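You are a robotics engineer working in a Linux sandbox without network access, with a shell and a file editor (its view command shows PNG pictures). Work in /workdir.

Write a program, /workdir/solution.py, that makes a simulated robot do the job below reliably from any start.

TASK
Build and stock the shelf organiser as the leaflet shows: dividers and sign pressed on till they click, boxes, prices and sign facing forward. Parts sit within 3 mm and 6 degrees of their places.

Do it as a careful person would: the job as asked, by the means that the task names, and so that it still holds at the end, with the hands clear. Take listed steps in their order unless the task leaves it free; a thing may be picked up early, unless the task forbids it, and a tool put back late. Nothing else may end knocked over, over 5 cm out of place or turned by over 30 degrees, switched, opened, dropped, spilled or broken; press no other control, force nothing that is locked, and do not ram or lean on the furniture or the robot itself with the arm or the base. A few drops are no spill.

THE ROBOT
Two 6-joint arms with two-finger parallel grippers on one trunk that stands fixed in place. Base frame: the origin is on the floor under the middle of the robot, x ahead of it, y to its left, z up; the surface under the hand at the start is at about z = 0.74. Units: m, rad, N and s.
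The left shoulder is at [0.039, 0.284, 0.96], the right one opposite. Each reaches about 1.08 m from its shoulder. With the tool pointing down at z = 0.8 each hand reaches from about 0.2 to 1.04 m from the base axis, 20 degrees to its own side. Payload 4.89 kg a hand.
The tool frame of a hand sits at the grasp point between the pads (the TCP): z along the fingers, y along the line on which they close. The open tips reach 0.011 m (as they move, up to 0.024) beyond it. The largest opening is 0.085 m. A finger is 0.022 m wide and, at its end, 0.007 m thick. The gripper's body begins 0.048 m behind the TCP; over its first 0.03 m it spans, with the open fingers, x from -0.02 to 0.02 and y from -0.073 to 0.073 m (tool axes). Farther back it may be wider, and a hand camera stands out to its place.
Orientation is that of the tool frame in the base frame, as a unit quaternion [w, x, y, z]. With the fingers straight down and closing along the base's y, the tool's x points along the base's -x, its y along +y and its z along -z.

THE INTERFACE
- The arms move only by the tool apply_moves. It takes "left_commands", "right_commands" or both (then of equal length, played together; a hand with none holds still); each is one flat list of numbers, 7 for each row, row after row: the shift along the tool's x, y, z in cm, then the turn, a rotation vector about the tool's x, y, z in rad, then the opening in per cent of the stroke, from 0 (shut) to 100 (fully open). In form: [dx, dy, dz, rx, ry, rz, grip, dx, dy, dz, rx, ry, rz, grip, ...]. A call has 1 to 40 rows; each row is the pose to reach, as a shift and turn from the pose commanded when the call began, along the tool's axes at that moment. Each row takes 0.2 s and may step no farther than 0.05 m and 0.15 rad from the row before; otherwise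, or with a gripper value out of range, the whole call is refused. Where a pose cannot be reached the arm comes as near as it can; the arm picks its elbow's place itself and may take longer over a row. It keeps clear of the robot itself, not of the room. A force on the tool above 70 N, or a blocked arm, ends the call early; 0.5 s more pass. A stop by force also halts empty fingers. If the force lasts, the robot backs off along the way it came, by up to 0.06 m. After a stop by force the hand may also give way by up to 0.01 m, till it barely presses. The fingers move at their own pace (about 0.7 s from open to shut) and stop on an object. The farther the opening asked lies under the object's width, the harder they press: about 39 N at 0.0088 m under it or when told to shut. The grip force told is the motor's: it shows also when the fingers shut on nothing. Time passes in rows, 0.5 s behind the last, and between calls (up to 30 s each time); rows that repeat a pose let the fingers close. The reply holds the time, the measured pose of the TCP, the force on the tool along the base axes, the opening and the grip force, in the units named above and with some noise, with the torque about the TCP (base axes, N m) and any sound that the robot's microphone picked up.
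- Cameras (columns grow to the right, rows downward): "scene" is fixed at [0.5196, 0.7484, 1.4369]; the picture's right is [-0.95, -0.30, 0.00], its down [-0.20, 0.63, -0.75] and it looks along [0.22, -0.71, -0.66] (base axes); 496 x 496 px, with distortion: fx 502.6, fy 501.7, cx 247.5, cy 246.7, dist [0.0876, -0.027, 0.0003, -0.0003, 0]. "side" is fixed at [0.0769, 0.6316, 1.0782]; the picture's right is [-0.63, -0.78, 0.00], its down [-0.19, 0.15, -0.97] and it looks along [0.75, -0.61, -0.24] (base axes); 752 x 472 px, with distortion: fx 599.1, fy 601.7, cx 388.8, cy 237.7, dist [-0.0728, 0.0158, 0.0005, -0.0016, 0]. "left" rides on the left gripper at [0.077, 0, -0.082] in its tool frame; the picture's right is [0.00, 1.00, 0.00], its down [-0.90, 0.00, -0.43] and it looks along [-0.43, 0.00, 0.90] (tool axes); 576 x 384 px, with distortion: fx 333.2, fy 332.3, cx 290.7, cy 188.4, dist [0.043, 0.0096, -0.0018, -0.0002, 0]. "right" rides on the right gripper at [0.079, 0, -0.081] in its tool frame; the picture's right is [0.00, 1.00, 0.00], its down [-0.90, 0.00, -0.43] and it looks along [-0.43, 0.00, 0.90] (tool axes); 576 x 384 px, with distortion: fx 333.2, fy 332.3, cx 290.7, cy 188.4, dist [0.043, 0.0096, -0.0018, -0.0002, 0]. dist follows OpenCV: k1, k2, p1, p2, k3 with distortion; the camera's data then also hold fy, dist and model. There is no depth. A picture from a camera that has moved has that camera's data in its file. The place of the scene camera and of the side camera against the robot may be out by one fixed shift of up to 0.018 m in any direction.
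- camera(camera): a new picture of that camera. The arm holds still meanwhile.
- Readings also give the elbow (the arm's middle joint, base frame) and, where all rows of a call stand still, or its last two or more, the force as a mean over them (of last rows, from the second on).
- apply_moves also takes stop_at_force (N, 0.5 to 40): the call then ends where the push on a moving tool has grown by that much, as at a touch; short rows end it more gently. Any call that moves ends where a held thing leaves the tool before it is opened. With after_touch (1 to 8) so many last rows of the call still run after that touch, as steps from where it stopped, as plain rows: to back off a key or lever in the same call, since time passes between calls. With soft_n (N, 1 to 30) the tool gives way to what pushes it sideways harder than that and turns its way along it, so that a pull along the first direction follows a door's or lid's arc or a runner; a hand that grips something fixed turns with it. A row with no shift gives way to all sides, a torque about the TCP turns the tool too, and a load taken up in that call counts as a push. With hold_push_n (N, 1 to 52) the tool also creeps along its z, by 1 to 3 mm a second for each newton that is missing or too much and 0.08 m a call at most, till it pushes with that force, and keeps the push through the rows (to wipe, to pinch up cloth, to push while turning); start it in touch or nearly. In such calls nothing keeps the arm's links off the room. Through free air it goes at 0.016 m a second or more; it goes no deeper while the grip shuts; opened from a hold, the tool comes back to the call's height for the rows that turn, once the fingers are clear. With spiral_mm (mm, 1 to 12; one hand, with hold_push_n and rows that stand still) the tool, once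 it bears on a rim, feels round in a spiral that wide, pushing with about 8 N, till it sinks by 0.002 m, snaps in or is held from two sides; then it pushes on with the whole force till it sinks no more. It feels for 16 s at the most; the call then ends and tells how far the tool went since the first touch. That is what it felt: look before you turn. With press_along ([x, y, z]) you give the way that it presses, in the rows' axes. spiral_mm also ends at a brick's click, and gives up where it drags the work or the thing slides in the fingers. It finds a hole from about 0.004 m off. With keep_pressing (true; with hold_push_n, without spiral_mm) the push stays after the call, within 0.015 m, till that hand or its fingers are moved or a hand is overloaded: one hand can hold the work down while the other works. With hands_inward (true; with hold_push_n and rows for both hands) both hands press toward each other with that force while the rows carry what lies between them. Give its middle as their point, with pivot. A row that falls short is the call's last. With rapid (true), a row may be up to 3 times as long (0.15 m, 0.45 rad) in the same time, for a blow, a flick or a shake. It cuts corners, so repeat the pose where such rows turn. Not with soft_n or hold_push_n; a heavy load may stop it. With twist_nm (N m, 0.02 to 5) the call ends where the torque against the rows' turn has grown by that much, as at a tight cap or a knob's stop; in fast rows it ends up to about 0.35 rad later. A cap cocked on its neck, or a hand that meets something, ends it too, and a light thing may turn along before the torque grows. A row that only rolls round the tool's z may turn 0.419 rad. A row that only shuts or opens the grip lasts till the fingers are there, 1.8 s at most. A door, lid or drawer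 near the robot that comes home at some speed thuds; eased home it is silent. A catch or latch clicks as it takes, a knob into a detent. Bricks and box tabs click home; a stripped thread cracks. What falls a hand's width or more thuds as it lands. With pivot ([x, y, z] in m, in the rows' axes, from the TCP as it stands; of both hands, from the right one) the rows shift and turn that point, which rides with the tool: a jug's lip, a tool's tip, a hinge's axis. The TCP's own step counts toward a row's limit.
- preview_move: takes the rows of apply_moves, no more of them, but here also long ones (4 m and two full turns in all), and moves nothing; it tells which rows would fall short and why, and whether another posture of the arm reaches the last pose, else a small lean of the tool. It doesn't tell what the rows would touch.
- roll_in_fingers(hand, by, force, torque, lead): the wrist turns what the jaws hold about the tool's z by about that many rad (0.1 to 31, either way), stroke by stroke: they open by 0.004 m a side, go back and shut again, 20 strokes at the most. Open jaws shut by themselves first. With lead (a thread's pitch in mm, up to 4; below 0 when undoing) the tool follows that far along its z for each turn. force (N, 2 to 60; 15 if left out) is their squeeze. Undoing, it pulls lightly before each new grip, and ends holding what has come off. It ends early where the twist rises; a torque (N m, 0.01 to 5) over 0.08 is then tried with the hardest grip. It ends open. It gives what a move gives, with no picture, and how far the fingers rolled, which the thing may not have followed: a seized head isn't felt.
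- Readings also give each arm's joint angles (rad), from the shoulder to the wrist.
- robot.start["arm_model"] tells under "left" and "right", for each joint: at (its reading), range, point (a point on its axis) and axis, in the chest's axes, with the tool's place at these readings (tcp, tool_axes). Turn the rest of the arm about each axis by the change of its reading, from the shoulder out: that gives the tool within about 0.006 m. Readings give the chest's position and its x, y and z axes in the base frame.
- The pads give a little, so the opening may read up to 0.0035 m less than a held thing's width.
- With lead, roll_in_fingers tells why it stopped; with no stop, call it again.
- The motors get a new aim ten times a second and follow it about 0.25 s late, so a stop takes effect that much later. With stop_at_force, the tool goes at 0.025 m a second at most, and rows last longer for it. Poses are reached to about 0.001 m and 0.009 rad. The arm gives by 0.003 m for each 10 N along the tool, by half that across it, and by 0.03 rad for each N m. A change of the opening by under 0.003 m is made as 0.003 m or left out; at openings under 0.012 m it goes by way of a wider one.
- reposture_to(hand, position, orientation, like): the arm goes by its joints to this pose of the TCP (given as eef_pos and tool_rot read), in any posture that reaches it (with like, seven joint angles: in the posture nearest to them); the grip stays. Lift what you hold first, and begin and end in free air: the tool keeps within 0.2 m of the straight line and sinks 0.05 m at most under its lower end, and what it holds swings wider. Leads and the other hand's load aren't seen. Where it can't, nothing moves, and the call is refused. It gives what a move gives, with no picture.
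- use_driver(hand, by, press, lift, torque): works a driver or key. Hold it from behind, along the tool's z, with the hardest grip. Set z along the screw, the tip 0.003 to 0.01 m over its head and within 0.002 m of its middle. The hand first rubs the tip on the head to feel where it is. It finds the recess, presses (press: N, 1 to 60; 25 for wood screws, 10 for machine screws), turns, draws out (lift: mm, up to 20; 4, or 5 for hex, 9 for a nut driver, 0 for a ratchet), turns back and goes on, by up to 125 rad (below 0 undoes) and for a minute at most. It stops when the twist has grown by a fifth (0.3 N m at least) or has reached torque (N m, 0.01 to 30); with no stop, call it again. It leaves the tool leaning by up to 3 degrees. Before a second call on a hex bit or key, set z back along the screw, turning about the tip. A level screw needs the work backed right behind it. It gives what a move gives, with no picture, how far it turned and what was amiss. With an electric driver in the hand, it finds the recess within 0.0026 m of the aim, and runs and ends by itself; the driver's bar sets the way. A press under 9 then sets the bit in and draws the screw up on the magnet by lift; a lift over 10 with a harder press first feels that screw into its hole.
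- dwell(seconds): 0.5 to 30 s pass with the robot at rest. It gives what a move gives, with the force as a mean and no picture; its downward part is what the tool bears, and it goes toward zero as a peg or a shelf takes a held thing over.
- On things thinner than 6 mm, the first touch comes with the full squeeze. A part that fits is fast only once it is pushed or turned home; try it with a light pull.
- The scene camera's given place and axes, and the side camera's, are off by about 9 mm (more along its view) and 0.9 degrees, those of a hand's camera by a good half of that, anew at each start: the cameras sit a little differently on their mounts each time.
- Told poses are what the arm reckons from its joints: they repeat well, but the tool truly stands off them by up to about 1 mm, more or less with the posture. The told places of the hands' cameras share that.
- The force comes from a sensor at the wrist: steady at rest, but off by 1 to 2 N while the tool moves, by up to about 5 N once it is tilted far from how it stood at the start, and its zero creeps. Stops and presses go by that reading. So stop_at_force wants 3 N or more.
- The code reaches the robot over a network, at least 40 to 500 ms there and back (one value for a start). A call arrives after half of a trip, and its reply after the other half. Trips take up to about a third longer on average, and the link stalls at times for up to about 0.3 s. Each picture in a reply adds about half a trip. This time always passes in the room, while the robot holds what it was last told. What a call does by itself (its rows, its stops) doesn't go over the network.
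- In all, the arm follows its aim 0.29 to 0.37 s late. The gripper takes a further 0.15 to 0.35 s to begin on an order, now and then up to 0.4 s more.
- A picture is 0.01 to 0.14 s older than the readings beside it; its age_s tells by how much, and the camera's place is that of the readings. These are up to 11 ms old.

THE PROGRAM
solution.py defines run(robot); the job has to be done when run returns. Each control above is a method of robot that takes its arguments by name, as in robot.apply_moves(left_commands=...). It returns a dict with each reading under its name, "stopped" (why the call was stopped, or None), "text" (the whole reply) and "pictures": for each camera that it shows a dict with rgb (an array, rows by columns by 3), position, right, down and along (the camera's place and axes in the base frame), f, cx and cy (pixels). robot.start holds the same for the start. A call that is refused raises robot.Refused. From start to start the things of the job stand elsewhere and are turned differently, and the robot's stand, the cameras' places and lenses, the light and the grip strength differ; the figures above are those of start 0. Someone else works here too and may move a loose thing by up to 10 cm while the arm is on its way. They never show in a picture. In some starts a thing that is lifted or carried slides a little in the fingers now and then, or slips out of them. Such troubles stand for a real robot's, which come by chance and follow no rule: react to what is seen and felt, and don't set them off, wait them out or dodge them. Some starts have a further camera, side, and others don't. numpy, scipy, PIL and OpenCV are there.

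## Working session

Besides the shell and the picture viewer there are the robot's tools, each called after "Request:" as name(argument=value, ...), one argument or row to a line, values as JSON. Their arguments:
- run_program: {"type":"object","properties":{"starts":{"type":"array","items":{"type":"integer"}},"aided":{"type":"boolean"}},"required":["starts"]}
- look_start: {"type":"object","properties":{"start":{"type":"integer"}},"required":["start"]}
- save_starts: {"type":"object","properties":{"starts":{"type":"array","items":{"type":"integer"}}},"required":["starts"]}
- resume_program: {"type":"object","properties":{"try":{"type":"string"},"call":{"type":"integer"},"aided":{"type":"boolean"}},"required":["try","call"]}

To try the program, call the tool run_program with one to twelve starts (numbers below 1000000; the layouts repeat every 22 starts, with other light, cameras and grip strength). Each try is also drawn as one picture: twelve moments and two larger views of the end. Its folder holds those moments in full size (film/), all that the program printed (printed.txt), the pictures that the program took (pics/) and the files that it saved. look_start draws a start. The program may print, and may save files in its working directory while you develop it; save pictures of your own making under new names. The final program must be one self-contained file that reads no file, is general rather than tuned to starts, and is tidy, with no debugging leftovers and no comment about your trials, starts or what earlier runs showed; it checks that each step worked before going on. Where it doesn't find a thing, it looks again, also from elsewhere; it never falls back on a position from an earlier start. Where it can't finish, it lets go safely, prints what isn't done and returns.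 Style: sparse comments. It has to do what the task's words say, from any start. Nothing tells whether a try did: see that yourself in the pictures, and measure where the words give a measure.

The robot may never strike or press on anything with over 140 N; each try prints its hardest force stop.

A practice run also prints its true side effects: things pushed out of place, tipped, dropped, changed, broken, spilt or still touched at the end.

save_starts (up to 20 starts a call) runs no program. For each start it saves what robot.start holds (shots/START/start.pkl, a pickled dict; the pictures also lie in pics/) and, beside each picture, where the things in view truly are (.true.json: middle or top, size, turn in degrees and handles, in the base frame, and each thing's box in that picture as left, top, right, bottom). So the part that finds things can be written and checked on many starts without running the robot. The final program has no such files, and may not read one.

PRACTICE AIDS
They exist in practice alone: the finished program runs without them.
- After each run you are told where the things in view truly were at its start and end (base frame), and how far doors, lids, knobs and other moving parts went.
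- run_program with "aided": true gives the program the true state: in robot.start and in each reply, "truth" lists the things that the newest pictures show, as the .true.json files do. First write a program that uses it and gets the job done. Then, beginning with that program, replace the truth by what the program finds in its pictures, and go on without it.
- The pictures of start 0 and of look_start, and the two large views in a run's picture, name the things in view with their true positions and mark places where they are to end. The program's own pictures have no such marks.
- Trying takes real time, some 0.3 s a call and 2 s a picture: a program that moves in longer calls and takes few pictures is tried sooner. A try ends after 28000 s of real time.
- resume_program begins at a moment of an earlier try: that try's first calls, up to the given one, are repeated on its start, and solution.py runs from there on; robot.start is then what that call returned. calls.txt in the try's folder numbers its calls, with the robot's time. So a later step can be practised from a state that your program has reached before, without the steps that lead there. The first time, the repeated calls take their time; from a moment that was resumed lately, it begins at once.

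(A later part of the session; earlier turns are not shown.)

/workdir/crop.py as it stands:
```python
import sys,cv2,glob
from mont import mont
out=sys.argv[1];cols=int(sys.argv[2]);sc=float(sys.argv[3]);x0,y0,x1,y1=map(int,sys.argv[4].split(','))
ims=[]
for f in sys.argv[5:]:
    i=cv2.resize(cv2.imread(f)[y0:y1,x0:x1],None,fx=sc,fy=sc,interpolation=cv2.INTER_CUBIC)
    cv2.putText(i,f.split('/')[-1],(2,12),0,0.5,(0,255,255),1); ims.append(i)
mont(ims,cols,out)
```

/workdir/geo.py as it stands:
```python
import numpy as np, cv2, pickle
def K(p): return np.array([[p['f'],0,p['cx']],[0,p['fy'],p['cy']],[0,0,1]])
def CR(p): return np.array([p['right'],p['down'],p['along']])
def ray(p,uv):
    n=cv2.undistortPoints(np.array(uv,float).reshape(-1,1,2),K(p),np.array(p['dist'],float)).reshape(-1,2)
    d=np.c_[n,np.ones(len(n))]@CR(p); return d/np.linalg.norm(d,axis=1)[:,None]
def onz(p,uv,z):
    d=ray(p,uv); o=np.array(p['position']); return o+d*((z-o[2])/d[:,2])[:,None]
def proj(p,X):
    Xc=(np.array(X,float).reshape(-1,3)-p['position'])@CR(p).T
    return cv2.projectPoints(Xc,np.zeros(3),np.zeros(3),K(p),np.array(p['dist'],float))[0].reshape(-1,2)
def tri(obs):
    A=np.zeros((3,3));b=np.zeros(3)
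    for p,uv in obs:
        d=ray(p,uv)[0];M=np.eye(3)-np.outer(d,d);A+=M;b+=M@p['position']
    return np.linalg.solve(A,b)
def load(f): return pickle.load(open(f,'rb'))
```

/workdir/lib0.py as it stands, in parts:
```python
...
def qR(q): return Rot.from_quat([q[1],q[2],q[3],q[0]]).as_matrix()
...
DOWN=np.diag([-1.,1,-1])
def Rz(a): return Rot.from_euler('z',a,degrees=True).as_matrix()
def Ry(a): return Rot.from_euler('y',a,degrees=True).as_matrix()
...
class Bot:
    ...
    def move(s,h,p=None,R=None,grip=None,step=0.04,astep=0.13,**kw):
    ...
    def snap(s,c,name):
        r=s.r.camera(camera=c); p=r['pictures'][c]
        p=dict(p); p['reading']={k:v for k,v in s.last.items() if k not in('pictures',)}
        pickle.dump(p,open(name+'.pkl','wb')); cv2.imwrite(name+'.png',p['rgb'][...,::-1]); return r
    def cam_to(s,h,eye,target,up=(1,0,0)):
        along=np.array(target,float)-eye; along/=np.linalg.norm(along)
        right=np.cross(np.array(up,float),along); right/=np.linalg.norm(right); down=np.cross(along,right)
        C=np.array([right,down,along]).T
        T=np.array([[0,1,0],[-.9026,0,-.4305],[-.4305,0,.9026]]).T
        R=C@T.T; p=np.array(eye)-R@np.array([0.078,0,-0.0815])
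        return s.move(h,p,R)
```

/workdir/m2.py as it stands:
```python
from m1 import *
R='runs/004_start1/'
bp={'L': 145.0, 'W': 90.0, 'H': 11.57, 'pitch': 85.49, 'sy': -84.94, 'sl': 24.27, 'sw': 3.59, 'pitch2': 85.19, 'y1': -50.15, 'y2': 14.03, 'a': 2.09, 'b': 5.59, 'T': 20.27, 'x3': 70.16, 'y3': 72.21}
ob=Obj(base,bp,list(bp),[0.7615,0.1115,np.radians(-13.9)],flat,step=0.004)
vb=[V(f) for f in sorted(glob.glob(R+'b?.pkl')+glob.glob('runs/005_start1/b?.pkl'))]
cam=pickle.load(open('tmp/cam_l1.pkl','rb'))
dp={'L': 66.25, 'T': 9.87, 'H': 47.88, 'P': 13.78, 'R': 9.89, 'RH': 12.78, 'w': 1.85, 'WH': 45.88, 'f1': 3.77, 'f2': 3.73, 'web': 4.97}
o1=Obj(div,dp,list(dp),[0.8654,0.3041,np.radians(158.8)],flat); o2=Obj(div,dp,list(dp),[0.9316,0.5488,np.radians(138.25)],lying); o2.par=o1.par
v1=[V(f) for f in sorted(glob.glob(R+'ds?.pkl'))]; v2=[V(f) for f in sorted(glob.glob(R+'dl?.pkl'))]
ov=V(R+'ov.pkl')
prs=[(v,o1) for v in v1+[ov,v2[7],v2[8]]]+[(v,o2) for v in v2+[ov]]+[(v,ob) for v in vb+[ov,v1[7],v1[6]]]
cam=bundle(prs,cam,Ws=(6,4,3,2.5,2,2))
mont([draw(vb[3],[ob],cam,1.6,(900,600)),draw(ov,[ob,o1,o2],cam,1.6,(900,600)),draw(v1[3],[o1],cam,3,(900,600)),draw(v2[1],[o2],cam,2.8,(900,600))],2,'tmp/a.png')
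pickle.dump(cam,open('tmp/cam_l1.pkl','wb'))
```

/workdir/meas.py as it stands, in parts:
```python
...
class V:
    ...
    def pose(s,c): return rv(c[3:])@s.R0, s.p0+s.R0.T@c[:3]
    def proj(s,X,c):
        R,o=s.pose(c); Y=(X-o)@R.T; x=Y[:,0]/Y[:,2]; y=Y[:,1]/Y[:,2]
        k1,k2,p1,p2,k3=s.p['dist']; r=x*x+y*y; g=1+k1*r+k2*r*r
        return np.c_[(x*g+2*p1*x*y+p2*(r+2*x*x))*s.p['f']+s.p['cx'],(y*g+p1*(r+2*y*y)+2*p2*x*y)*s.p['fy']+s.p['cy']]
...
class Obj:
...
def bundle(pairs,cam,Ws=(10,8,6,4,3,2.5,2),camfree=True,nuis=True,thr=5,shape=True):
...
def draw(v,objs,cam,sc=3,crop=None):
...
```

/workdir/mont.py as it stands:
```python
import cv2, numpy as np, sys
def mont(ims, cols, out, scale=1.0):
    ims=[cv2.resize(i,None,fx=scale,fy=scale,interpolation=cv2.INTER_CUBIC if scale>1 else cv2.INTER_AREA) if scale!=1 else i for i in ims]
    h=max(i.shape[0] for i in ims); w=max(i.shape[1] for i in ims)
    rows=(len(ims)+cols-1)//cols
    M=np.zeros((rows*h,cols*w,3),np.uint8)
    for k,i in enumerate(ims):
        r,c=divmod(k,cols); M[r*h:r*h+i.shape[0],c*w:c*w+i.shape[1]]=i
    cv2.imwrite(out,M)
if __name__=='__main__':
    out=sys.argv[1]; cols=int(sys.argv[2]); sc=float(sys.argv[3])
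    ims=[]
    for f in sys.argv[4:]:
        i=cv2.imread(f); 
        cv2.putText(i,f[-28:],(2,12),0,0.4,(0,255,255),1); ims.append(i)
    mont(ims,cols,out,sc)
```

View /workdir/tmp/a.png

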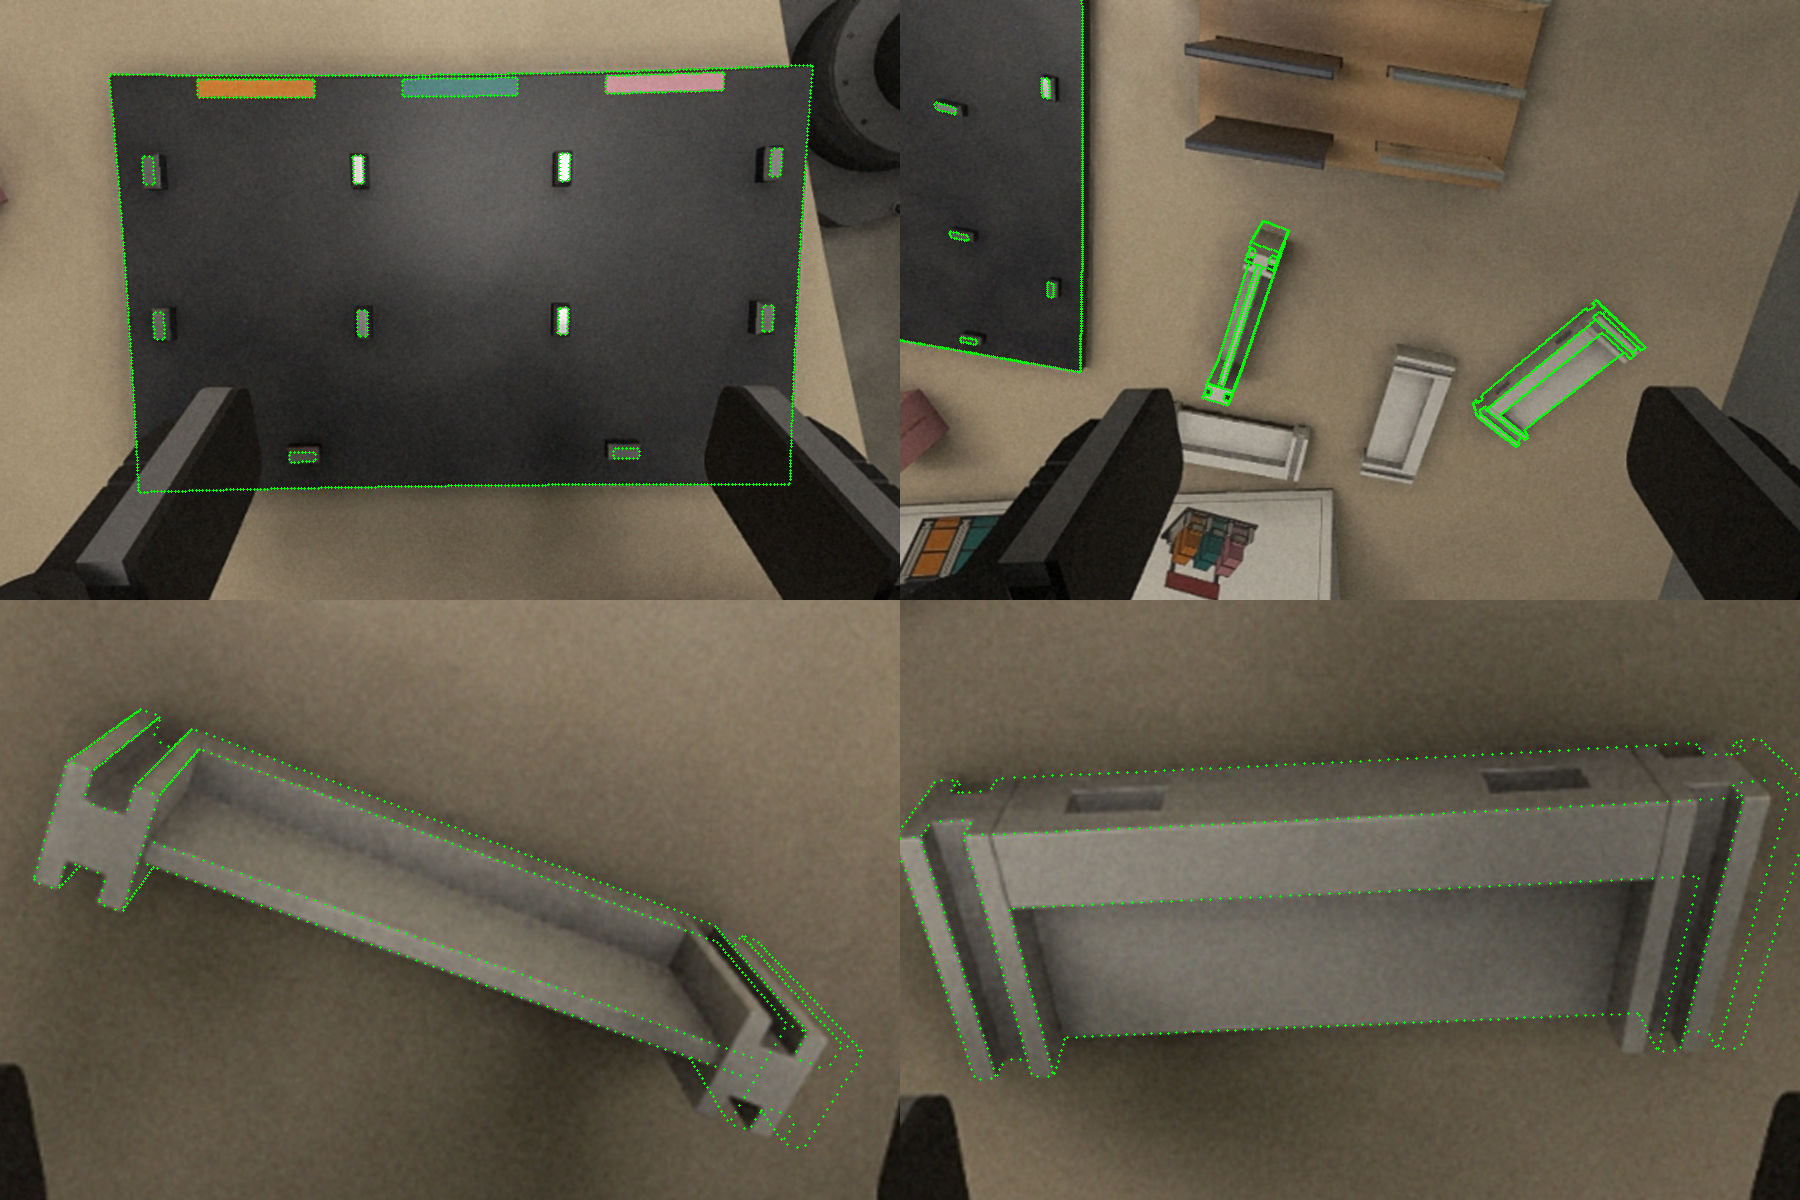

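```bash
cd /workdir; sed -i "s/'L': 66.25/'L': 63.0/; s/\[0.8654,0.3041,/[0.8682,0.303,/; s/\[0.9316,0.5488,/[0.9339,0.5467,/" m2.py; python3 m2.py; cat > m3.py <<'E'
from m1 import *
from geo import *
import geo
R='runs/005_start1/'
def cub(p): return [[[-p['a'],-p['b'],0],[p['a'],p['b'],p['h']]]],[],1
def clip(p):
    a,b,h=p['a'],p['b'],p['h']
    return [[[-a,-b,p['d']],[a,b,h]],[[-a,-b,0],[a,-p['s'],h]],[[-a,p['s'],0],[a,b,h]]],[],3
def sign(p):
    return [[[-p['a'],-p['b'],0],[p['a'],p['b'],p['h']]],[[-p['x1'],-p['t'],5],[-p['x0'],p['t'],p['z0']+1]],[[p['x0'],-p['t'],5],[p['x1'],p['t'],p['z0']+1]],[[-p['A'],p['y0'],p['z0']],[p['A'],p['y1'],p['z1']]]],[],4
bx=dict(a=27,b=22,h=120)
B=[Obj(cub,bx,[],[x,y,np.radians(t)],flat) for x,y,t in((0.786,-0.407,10),(0.735,-0.256,-97),(0.815,-0.108,-66))]
vs={n:V(R+n+'.pkl') for n in 'ov x0 x1 x2 x3 y0 y1 y2 y3 s0 s1 s2 s3 s4 s5 c0 c1 c2 c3 c4 c5 c6 c7 k0 k1 k2 k3'.split()}
prs=[(vs[n],B[0]) for n in 'ov x0 x1 x2 x3 s0'.split()]+[(vs[n],B[1]) for n in 'ov y0 y1 y2 y3'.split()]+[(vs[n],B[2]) for n in 'ov s0 s1 s2'.split()]
cam=bundle(prs,np.zeros(6),Ws=(25,20,15,10,8,6,6,4,3,2))
cp=dict(a=26,b=7,h=36,d=26,s=3)
C=[Obj(clip,cp,list(cp),[x,y,np.radians(t)],flat,step=0.002) for x,y,t in((0.624,-0.236,94),(0.664,-0.383,39))]
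C[1].par=C[0].par
prs+=[(vs[f'c{i}'],C[0]) for i in range(8)]+[(vs[f'k{i}'],C[1]) for i in range(4)]
cam=bundle(prs,cam,Ws=(6,6,4,3,2))
def P(n):
    v=vs[n];Rr,o=v.pose(cam);p=dict(v.p);p['right'],p['down'],p['along']=Rr;p['position']=o;return p
T=lambda *o:tri([(P(n),(np.array(uv)-[634*(int(n[1])%3),422*(int(n[1])//3)])/1.1) for n,uv in o]).round(4)
print(T(('s0',(208,319)),('s1',(783,296)),('s2',(1441,157)),('s4',(844,785))),T(('s0',(222,280)),('s1',(810,235)),('s2',(1474,123))),T(('s1',(1080,232)),('s4',(1045,569))),T(('s2',(1691,344)),('s4',(1072,609))))
print(T(('s0',(248,217)),('s1',(846,138)),('s2',(1517,72))),T(('s0',(428,215)),('s1',(1049,136)),('s4',(1008,513))),T(('s0',(247,244)),('s1',(842,170))))
pickle.dump((cam,[o.pose for o in B+C]),open('tmp/cam_r1.pkl','wb'))
E
python3 m3.py
```

```text
n 8647 med 0.146 cam [-7.55  8.47 15.78] [ 0.09 -0.2  -0.19] nu rms [0.05 0.07 0.04 0.12 0.11 0.03]
  pose [0.8683 0.3029] 158.75 []
  pose [0.9341 0.5467] 138.18 []
  pose [0.7614 0.1114] -13.77 []
   {'L': 62.77, 'T': 9.81, 'H': 47.69, 'P': 13.72, 'R': 9.83, 'RH': 12.71, 'w': 1.85, 'WH': 45.65, 'f1': 3.74, 'f2': 3.72, 'web': 4.92}
   {'L': 144.33, 'W': 89.62, 'H': 11.62, 'pitch': 85.06, 'sy': -84.54, 'sl': 24.15, 'sw': 3.55, 'pitch2': 84.81, 'y1': -49.91, 'y2': 13.99, 'a': 2.1, 'b': 5.58, 'T': 20.2, 'x3': 69.82, 'y3': 71.93}
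n 2213 med 0.157 cam [-6.38 -0.62 -5.19] [-0.21 -0.41  0.45] nu rms [0.05 0.04 0.03 0.1  0.14 0.03]
  pose [ 0.7866 -0.4073] 10.01 []
  pose [ 0.7356 -0.2563] -96.72 []
  pose [ 0.8146 -0.107 ] -66.36 []
   {'a': 27.0, 'b': 22.0, 'h': 120.0}
   {'a': 27.0, 'b': 22.0, 'h': 120.0}
   {'a': 27.0, 'b': 22.0, 'h': 120.0}
n 4713 med 0.156 cam [-6.38 -0.75 -5.29] [-0.2  -0.41  0.45] nu rms [0.04 0.06 0.02 0.1  0.1  0.03]
  pose [ 0.7866 -0.4073] 9.99 []
  pose [ 0.7356 -0.2563] -96.72 []
  pose [ 0.8145 -0.107 ] -66.37 []
  pose [ 0.6244 -0.236 ] 93.68 []
  pose [ 0.6643 -0.3828] 39.4 []
   {'a': 27.0, 'b': 22.0, 'h': 120.0}
   {'a': 27.0, 'b': 22.0, 'h': 120.0}
   {'a': 27.0, 'b': 22.0, 'h': 120.0}
   {'a': 26.04, 'b': 6.95, 'h': 35.97, 'd': 26.24, 's': 2.92}
[ 0.9406 -0.3118  0.9204] [ 0.9393 -0.3124  0.8667] [ 0.9339 -0.1132  0.8676] [ 0.9359 -0.113   0.9224]
[ 0.9283 -0.3133  0.7393] [ 0.9213 -0.1133  0.7468] [ 0.948  -0.3123  0.7681]
```

```bash
cd /workdir; cat > m4.py <<'E'
from m1 import *
from geo import *
R='runs/005_start1/'
cam,_=pickle.load(open('tmp/cam_r1.pkl','rb'))
def sign(p):
    return [[[-p['a'],-p['b'],0],[p['a'],p['b'],p['h']]],[[-p['x1'],-p['t'],5],[-p['x0'],p['t'],p['z0']+1]],[[p['x0'],-p['t'],5],[p['x1'],p['t'],p['z0']+1]],[[-p['A'],p['y0'],p['z0']],[p['A'],p['y1'],p['z1']]]],[],4
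sp=dict(a=100,b=12,h=14,x0=78,x1=90,t=4,A=100,y0=-2.5,y1=2.5,z0=127,z1=182)
o=Obj(sign,sp,list(sp),[0.9395,-0.2125,np.radians(-88.3)],flat)
vs=[V(R+n+'.pkl') for n in 's0 s1 s2 s3 s4 s5 ov y1 x1'.split()]
bundle([(v,o) for v in vs],cam,Ws=(10,8,6,6,6,5,4,3,2,2),camfree=False,thr=3)
ims=[draw(v,[o],cam,2.5,(900,500)) for v in (vs[1],vs[3])]
R='runs/004_start1/'
cam=pickle.load(open('tmp/cam_l1.pkl','rb'))
def rack(p): return [[[-p['a'],-p['b'],0],[p['a'],p['b'],p['h']]]],[],1
rp=dict(a=104,b=67,h=16)
o=Obj(rack,rp,list(rp),[0.699,0.3935,np.radians(-99)],flat)
vs=[V(R+n+'.pkl') for n in 'r0 r1 r2 r3 r4 r5 r6 ov'.split()]
bundle([(v,o) for v in vs],cam,Ws=(10,8,6,6,6,5,4,3,2,2),camfree=False,thr=3)
ims+=[draw(v,[o],cam,2,(900,600)) for v in (vs[0],vs[2])]
mont(ims,2,'tmp/a.png')
E
python3 m4.py
cat lib0.py > solution.py; cat >> solution.py <<'E'
def run(robot):
    b=Bot(robot)
    b.move('left',[0.5,0.45,1.1])
    n=np.array([-0.853,0,0.522]); u=np.array([0.522,0,0.853]); o=np.array([1.075,0,0.7485])
    b.move('right',[0.8,-0.2,1.1],Ry(-40)@DOWN)
    for i,(y,s,d) in enumerate([(-0.165,0.047,0.2),(-0.165,0.047,0.15),(-0.165,0.047,0.135)]):
        c=o+u*s+[0,y,0]
        b.cam_to('right',c+d*(n*0.95+u*0.3),c,u); b.move('right'); b.snap('right',f'f{i}')
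    b.move('right',[0.8,-0.2,1.1],Ry(-40)@DOWN)
    b.move('right',[0.5,-0.15,1.05],DOWN)
    b.move('left',[0.5,0.45,1.1])
    for j,g in enumerate((100,50,0)):
        b.move('right',[0.5,-0.05,0.95],DOWN,g);b.move('right');b.move('right');b.snap('right',f'own{j}')
        if j==0: b.cam_to('left',np.array([0.5,0.22,1.06]),[0.5,-0.05,1.02],(0.7,0,0.3))
        b.move('left');b.snap('left',f'g{j}')
        b.move('right',[0.5,-0.05,0.95],Rz(90)@DOWN,g);b.move('right');b.snap('left',f'h{j}')
    b.move('right',[0.5,-0.4,1.1],DOWN,100)
    b.move('left',[0.6,0.3,1.1],DOWN,30)
    r=b.move('left',[0.831,0.1125,0.85],DOWN,30)
    print(r['text'])
E
```

```text
n 4695 med 0.137 cam [-6.38 -0.75 -5.29] [-0.2  -0.41  0.45] nu rms [0.06 0.06 0.03 0.24 0.17 0.03]
  pose [ 0.9387 -0.2127] -88.46 []
   {'a': 100.22, 'b': 13.95, 'h': 16.05, 'x0': 78.55, 'x1': 92.17, 't': 2.63, 'A': 99.87, 'y0': -1.96, 'y1': 1.76, 'z0': 126.39, 'z1': 180.11}
n 1222 med 0.141 cam [-7.55  8.47 15.78] [ 0.09 -0.2  -0.19] nu rms [0.02 0.04 0.03 0.08 0.04 0.02]
  pose [0.699  0.3931] -98.64 []
   {'a': 99.57, 'b': 63.86, 'h': 20.42}
```

Request:
run_program(
  starts=[2],
)

```text
start 2: the program ran to its end; ended at 63 s after 45 calls; force stops 0; side effects: none; picture: runs/006_start2/film.png
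truly, at the start (base frame, m): shelf organiser base middle [0.845, 0.07, 0.75], turned -90.0 degrees; clear front stop middle [0.701, 0.425, 0.776], turned -89.0 degrees; clear front stop middle [0.746, 0.426, 0.776], turned -89.0 degrees; clear front stop middle [0.791, 0.426, 0.776], turned -89.0 degrees; grey back stop middle [0.703, 0.321, 0.786], turned -89.0 degrees; grey back stop middle [0.748, 0.322, 0.786], turned -89.0 degrees; grey back stop middle [0.793, 0.322, 0.786], turned -89.0 degrees; pink rose mask box middle [0.835, -0.246, 0.8], turned 9.0 degrees; pink rose mask box middle [0.728, -0.34, 0.8], turned 112.0 degrees; pink price clip middle [0.741, -0.255, 0.758], turned 8.0 degrees; teal sea spray box middle [0.912, -0.405, 0.8], turned 121.0 degrees; teal sea spray box middle [0.804, -0.389, 0.8], turned 6.0 degrees; teal price clip middle [0.671, 0.131, 0.758], turned 59.0 degrees; orange ginger tonic box middle [0.879, -0.162, 0.8], turned -177.0 degrees; orange ginger tonic box middle [0.657, -0.032, 0.8], turned -133.0 degrees; orange price clip middle [0.725, -0.157, 0.758], turned -4.0 degrees
truly, at the end (base frame, m): shelf organiser base middle [0.845, 0.07, 0.75], turned -90.0 degrees; clear front stop middle [0.701, 0.425, 0.776], turned -89.0 degrees; clear front stop middle [0.746, 0.426, 0.776], turned -89.0 degrees; clear front stop middle [0.791, 0.426, 0.776], turned -89.0 degrees; grey back stop middle [0.703, 0.321, 0.786], turned -89.0 degrees; grey back stop middle [0.748, 0.322, 0.786], turned -89.0 degrees; grey back stop middle [0.793, 0.322, 0.786], turned -89.0 degrees; pink rose mask box middle [0.835, -0.246, 0.8], turned 9.0 degrees; pink rose mask box middle [0.728, -0.34, 0.8], turned 112.0 degrees; pink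 price clip middle [0.741, -0.255, 0.758], turned 8.0 degrees; teal sea spray box middle [0.912, -0.405, 0.8], turned 121.0 degrees; teal sea spray box middle [0.804, -0.389, 0.8], turned 6.0 degrees; teal price clip middle [0.671, 0.131, 0.758], turned 59.0 degrees; orange ginger tonic box middle [0.879, -0.162, 0.8], turned -177.0 degrees; orange ginger tonic box middle [0.657, -0.032, 0.8], turned -133.0 degrees; orange price clip middle [0.725, -0.157, 0.758], turned -4.0 degrees
t: 62.7
left_eef_pos: [0.8314, 0.114, 0.8507]
left_tool_rot: [-0.001, -0.001, 1.0, -0.002]
left_ft_force: [-0.1, 0.4, -0.7]
left_ft_torque: [-0.09, -0.02, 0.01]
left_finger_gap: 0.0253
left_grasp_force: 0.0
left_joint angles: [0.215, 0.946, 0.0, 0.925, 1.869, 1.567, 0.216]
left_elbow: [0.3951, 0.3401, 1.2091]
right_eef_pos: [0.5015, -0.3991, 1.101]
right_tool_rot: [0.001, -0.003, 1.0, -0.002]
right_ft_force: [-0.6, -0.3, -0.2]
right_ft_torque: [0.07, -0.08, 0.01]
right_finger_gap: 0.0851
right_grasp_force: 0.1
right_joint angles: [-0.26, -0.164, 0.0, 1.829, 1.667, 1.573, -0.264]
right_elbow: [-0.0049, -0.3949, 1.3789]
left joints allow a turn about the tool's z of: [3.142, -2.793]
chest position: [-0.0, 0.0001, 0.9601]
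chest axes: [[1.0, 0.0, 0.0], [0.0, 1.0, 0.0], [0.0, 0.0, 1.0]]
```

```bash
cd /workdir; R=runs/006_start2; python3 mont.py tmp/b.png 3 1 $R/f[0-2].png $R/g[02].png $R/h0.png $R/h[12].png $R/own2.png
```

```text
(no output)
```

View /workdir/tmp/b.png

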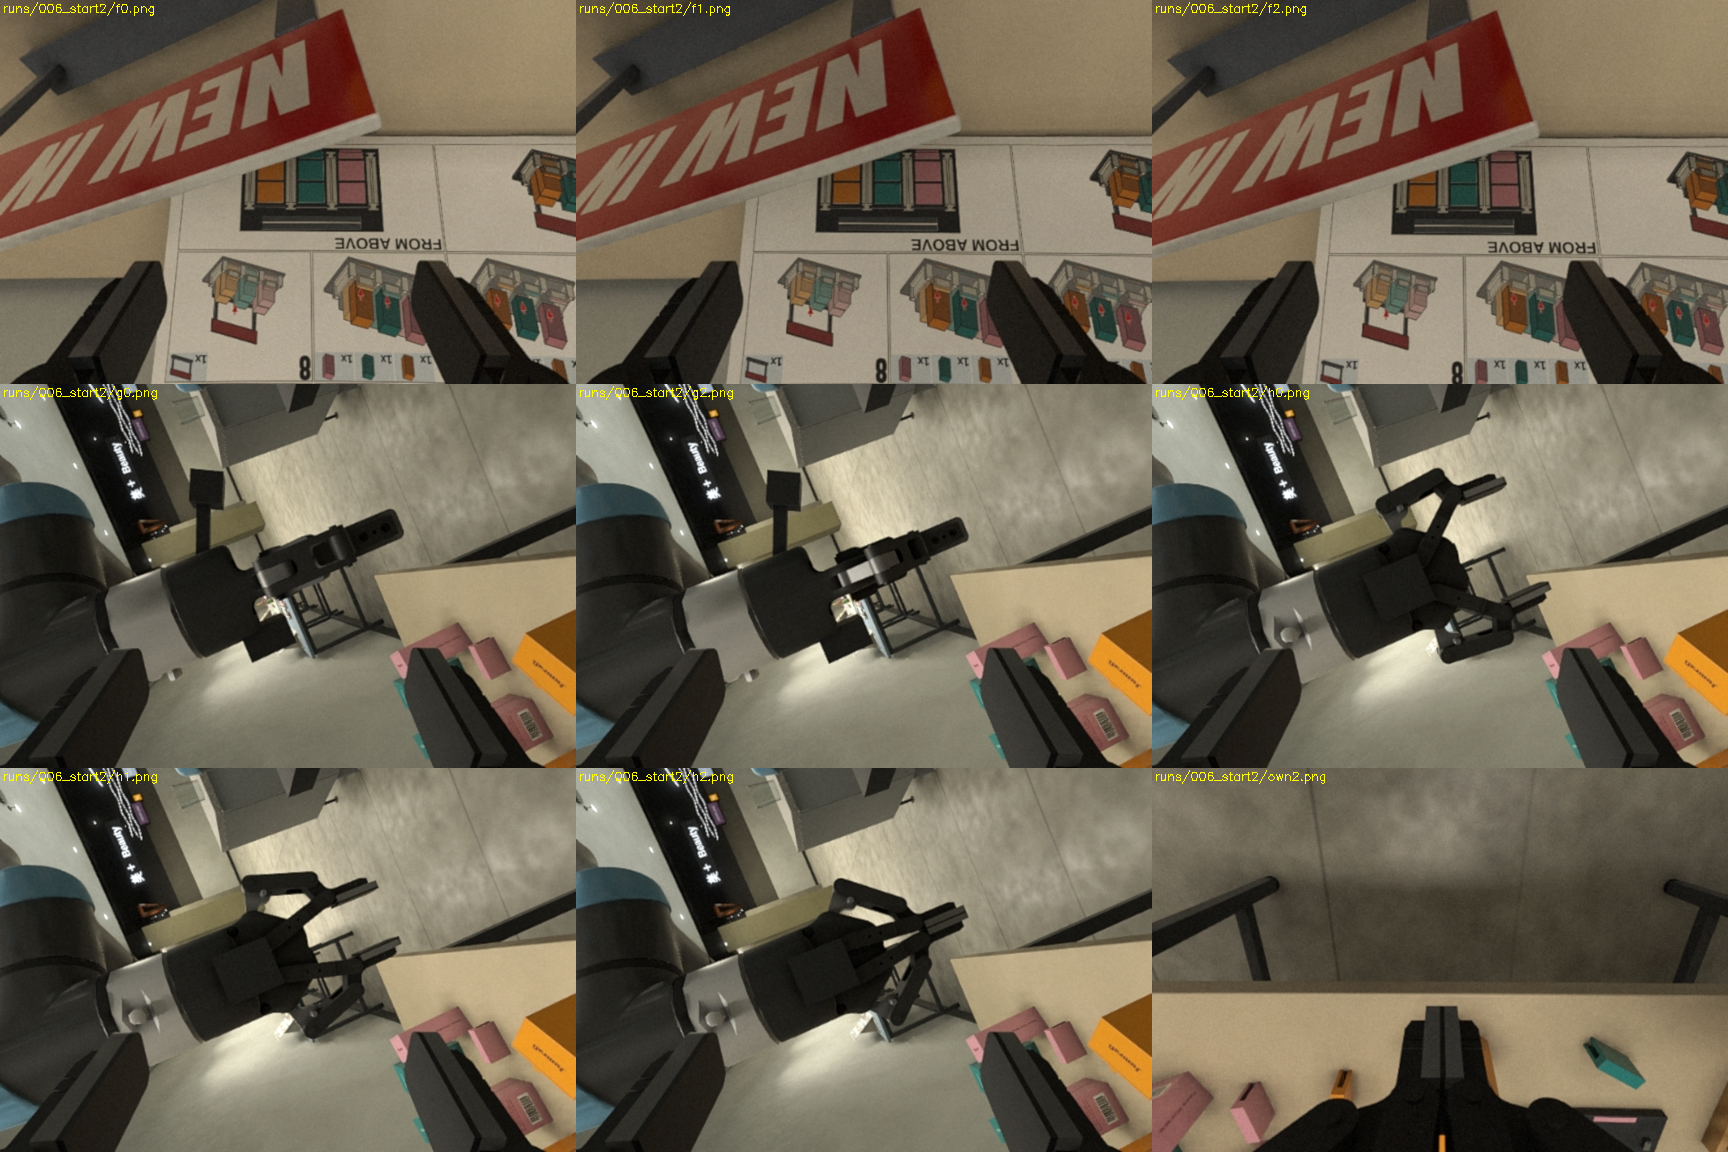

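View /workdir/tmp/a.png

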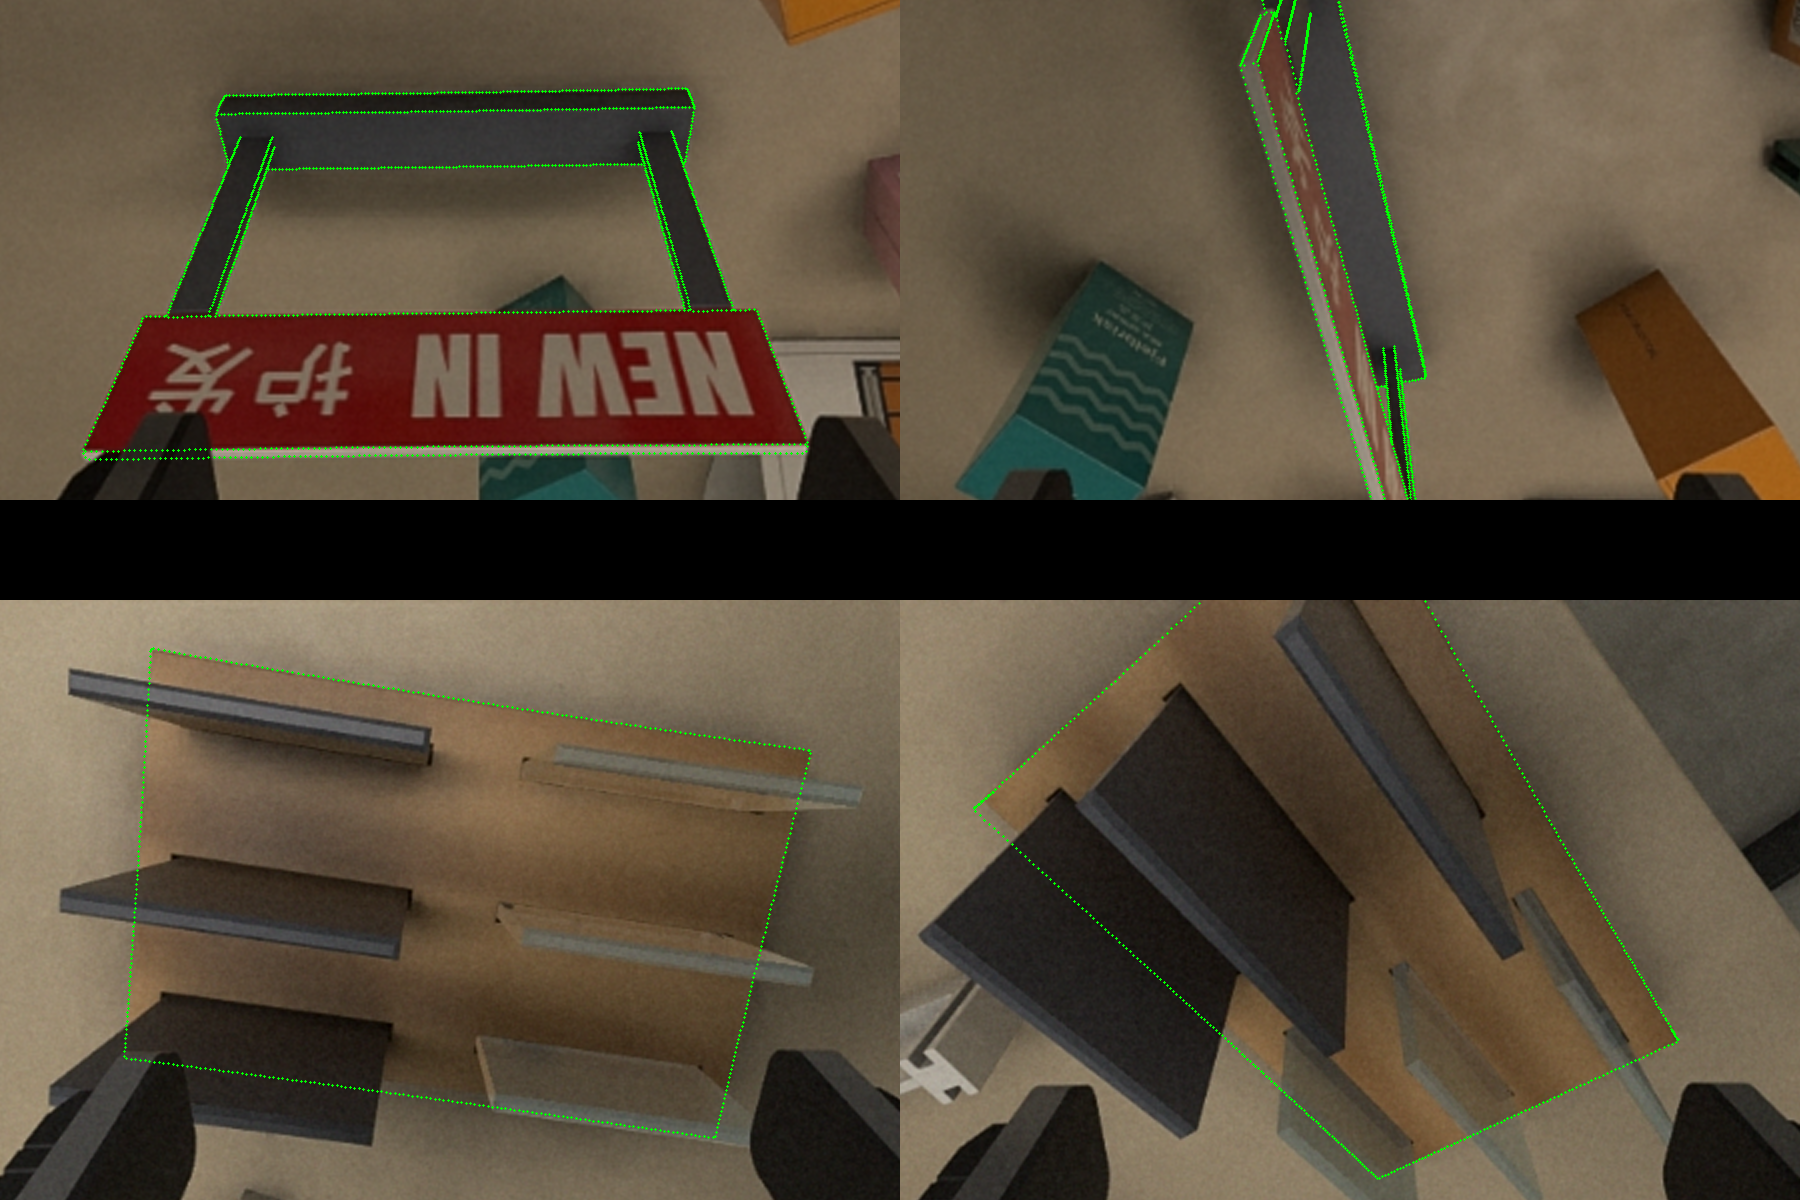

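```bash
cd /workdir
python3 - <<'E'
from geo import *
from lib0 import *
from mont import mont
R='runs/006_start2/'
ims=[]
for n,ax,off in(('g0',0,0.0),('h0',1,0.0),('h1',1,0),('h2',1,0)):
    p=load(R+n+'.pkl'); r=p['reading']; t=np.array(r['right_eef_pos']); Q=qR(r['right_tool_rot'])
    a,z=np.meshgrid(np.arange(-0.11,0.11,0.0005),np.arange(-0.25,0.04,0.0005))
    L=np.zeros(a.shape+(3,));L[...,ax]=a;L[...,2]=z
    uv=proj(p,L.reshape(-1,3)@Q.T+t).reshape(a.shape+(2,)).astype(np.float32)
    im=cv2.remap(p['rgb'][...,::-1],uv[...,0],uv[...,1],cv2.INTER_LINEAR); im=(255*(im/255.)**0.6).astype(np.uint8)
    for k in range(-100,101,20): cv2.line(im,(220+2*k,0),(220+2*k,580),(0,255,0) if k==0 else (0,160,160),1);cv2.putText(im,str(k),(212+2*k,575),0,.33,(0,0,255))
    for k in range(-240,41,20): cv2.line(im,(0,500+2*k),(440,500+2*k),(0,255,0) if k==0 else (0,160,160),1);cv2.putText(im,str(k),(0,498+2*k),0,.33,(0,0,255))
    ims.append(im)
p=load(R+'f2.pkl'); im=cv2.undistort(p['rgb'][...,::-1],K(p),np.array(p['dist']))
c=cv2.resize(im[135:250,225:400],None,fx=5,fy=5,interpolation=cv2.INTER_CUBIC)
p=load('runs/003_start2/l3.pkl'); im=cv2.undistort(p['rgb'][...,::-1],K(p),np.array(p['dist']))
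d=cv2.resize(im[50:145,65:205],None,fx=6,fy=6,interpolation=cv2.INTER_CUBIC)
mont([np.hstack(ims[:2]),np.hstack(ims[2:]),c,d],2,'tmp/a.png')
E
```

```text
(no output)
```

View /workdir/tmp/a.png

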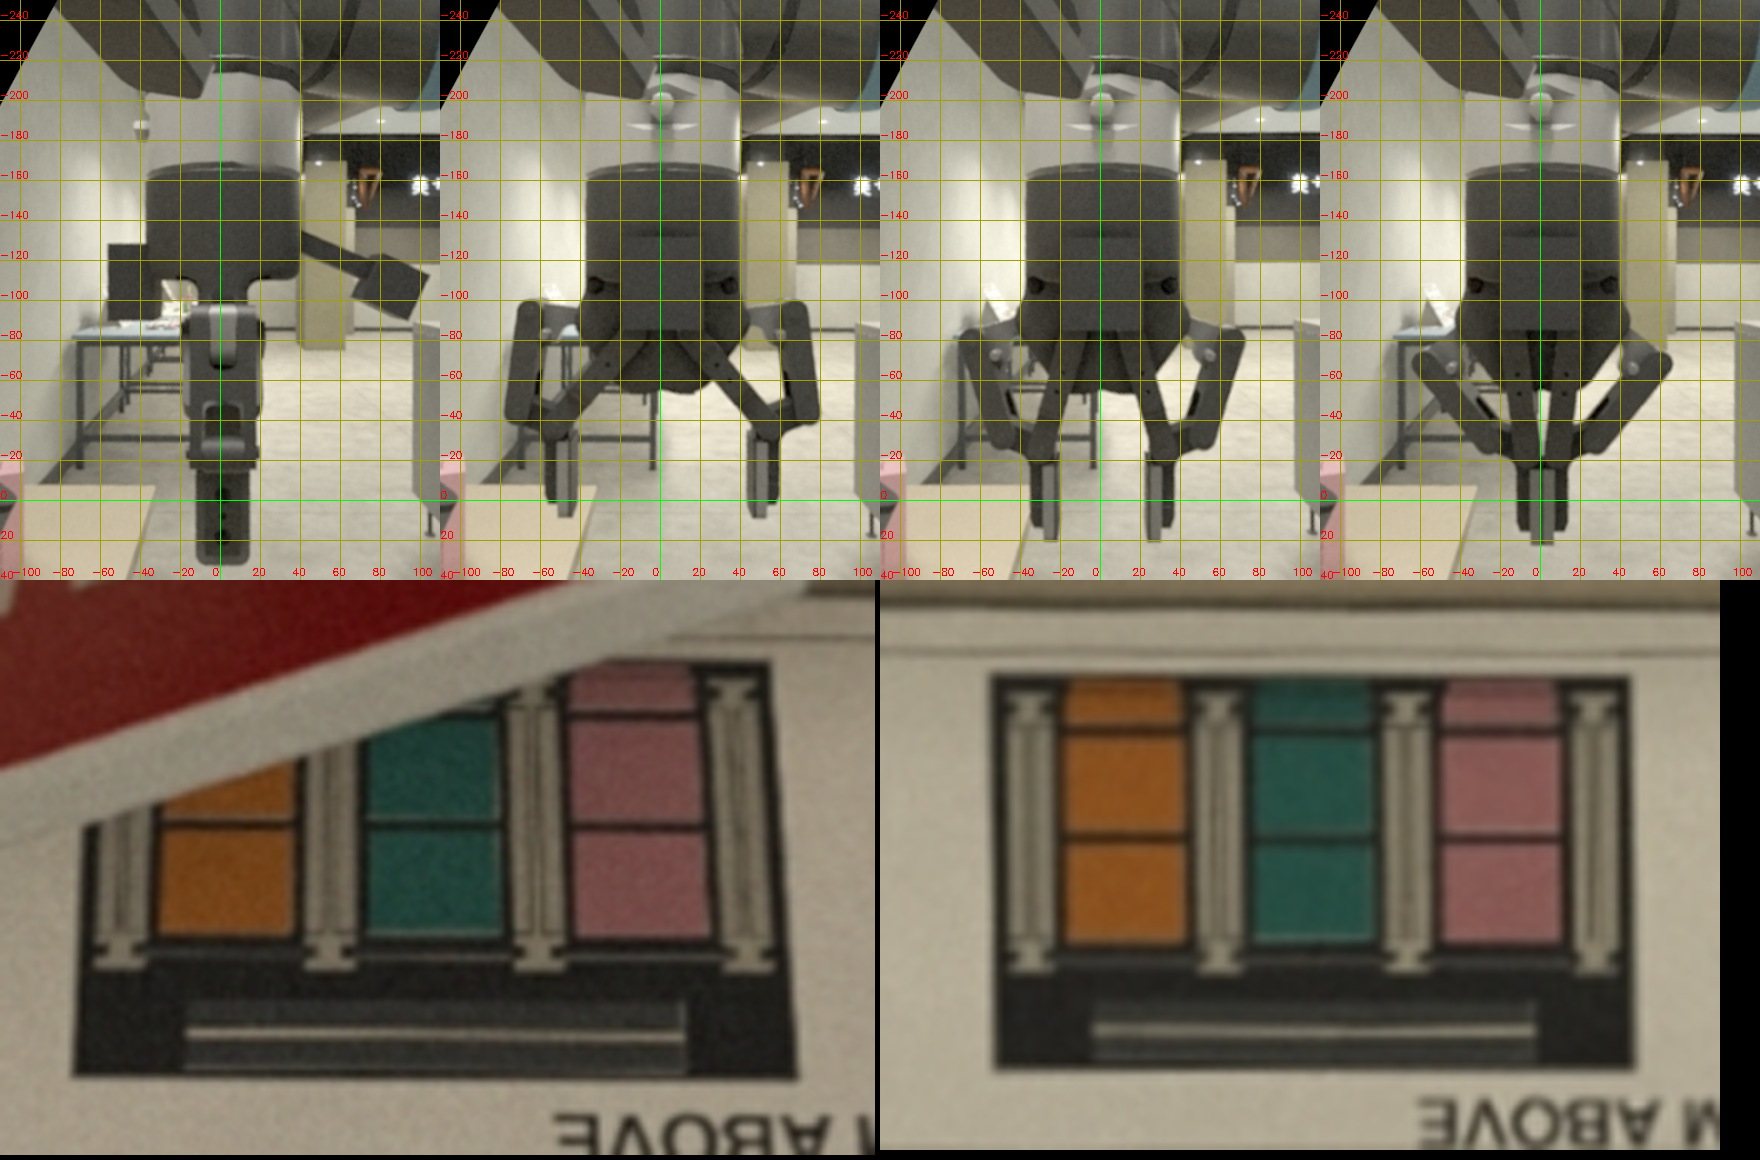

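```bash
cd /workdir; python3 - <<'E'
from geo import *
import numpy as np
np.set_printoptions(linewidth=200,suppress=True)
def go(f,c):
    p=load(f); im=cv2.undistort(p['rgb'],K(p),np.array(p['dist'])).astype(np.float32)
    W=np.float32([[145,-90],[-145,-90],[-145,90],[145,90]]); H=cv2.getPerspectiveTransform(W,np.float32(c))
    y=np.arange(-100,100,0.25)
    for name,xs in(('pink',np.arange(-103,-66,1.)),('teal',np.arange(-18,18,1.)),('org',np.arange(67,103,1.)),('div',np.arange(-45,-40,1.))):
        X,Y=np.meshgrid(xs,y); uv=cv2.perspectiveTransform(np.dstack([X,Y]).reshape(-1,1,2),H).reshape(X.shape+(2,)).astype(np.float32)
        pr=cv2.remap(im,uv[...,0],uv[...,1],cv2.INTER_CUBIC).mean(1); pr=((pr/255)**2.2).sum(1); g=np.gradient(pr); a=abs(g)
        k=[i for i in range(4,len(y)-4) if a[i]==a[i-4:i+5].max() and a[i]>0.12*np.sort(a)[-60]*3]
        print(name,[(round(float(y[i]),2),'+' if g[i]>0 else '-') for i in k])
go('runs/003_start2/l3.pkl',(np.array([[990,674],[1631,676],[1636,1070],[995,1069]])-[880,580]+.5)/6-.5+[65,50])
go('runs/006_start2/f2.pkl',(np.array([[90,655],[771,660],[799,1080],[73,1077]])-[0,580]+.5)/5-.5+[225,135])
E
```

```text
pink [(-97.75, '+'), (-91.25, '-'), (-69.25, '-'), (-61.25, '+'), (-19.0, '-'), (-12.25, '+'), (29.25, '-'), (31.5, '-'), (70.5, '+'), (74.25, '-'), (92.25, '+'), (94.75, '+')]
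teal [(-98.0, '+'), (-93.75, '-'), (-91.25, '-'), (27.5, '+'), (31.25, '-'), (71.0, '+'), (74.75, '-'), (92.25, '+'), (95.0, '+')]
org [(-97.5, '+'), (-91.25, '-'), (-86.25, '+'), (-68.75, '-'), (-60.75, '+'), (-58.25, '+'), (-19.5, '-'), (-11.75, '+'), (29.5, '-'), (32.25, '-'), (69.5, '+'), (74.5, '-'), (85.25, '-'), (92.25, '+'), (95.25, '+'), (97.0, '-')]
div [(-97.5, '+'), (-91.25, '-'), (-80.5, '+'), (-68.75, '-'), (32.0, '+'), (45.0, '-'), (71.25, '+'), (74.5, '-'), (92.25, '+'), (94.75, '+')]
pink [(-93.0, '-'), (-91.0, '-'), (-67.5, '-'), (-61.5, '+'), (-19.5, '-'), (-17.5, '-'), (-11.25, '+'), (31.25, '-'), (38.75, '+'), (41.25, '-'), (71.25, '+'), (74.0, '-'), (91.0, '+')]
teal [(-97.0, '+'), (-72.25, '-'), (-70.0, '-'), (-67.5, '-'), (-65.5, '-'), (-63.25, '-'), (-60.75, '-'), (-18.0, '-'), (-12.75, '+'), (28.5, '+'), (31.5, '-'), (39.0, '+'), (41.5, '-'), (70.25, '+'), (73.25, '-'), (86.25, '-'), (91.25, '+')]
org [(-78.25, '+'), (-76.0, '+'), (-73.75, '+'), (-71.5, '+'), (-69.25, '+'), (-67.0, '+'), (-42.75, '-'), (-40.5, '-'), (-38.25, '-'), (-36.0, '-'), (-33.75, '-'), (-31.5, '-'), (-18.0, '-'), (-12.25, '+'), (-10.0, '+'), (28.25, '-'), (30.5, '-'), (70.5, '+'), (73.25, '-'), (84.5, '+'), (86.5, '-'), (91.75, '+'), (93.75, '+')]
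div [(-81.5, '-'), (-79.25, '-'), (-69.75, '-'), (31.75, '+'), (33.75, '+'), (42.25, '-'), (44.5, '-'), (71.0, '+'), (74.25, '-'), (91.25, '+')]
```

```bash
cd /workdir
cat lib0.py > solution.py; cat >> solution.py <<'E'
def run(robot):
    b=Bot(robot)
    f=lambda r:print(r['left_eef_pos'],r['left_ft_force'],r['left_ft_torque'],r['left_finger_gap'],r['left_grasp_force'])
    b.move('right',[0.5,-0.45,1.1])
    b.move('left',[0.859,0.1125,0.9],DOWN,25)
    f(b.move('left',[0.859,0.1125,0.779],DOWN,25,step=0.02)); f(b.move('left',[0.859,0.1125,0.779],DOWN,25))
    f(b.move('left',grip=0));f(b.move('left',grip=0))
    for x in (0.84,0.82,0.805,0.84,0.88): f(b.move('left',[x,0.1125,0.779],DOWN,0,step=0.008))
    for a in (10,20,30,40): f(b.move('left',[0.88,0.1125,0.779],Rz(a)@DOWN,0,astep=0.04))
    f(b.move('left',[0.80,0.15,0.779],Rz(40)@DOWN,0,step=0.008))
    b.move('left',grip=25);b.move('left',grip=25); b.move('left',[0.75,0.2,1.0],DOWN)
E
```

```text
(no output)
```

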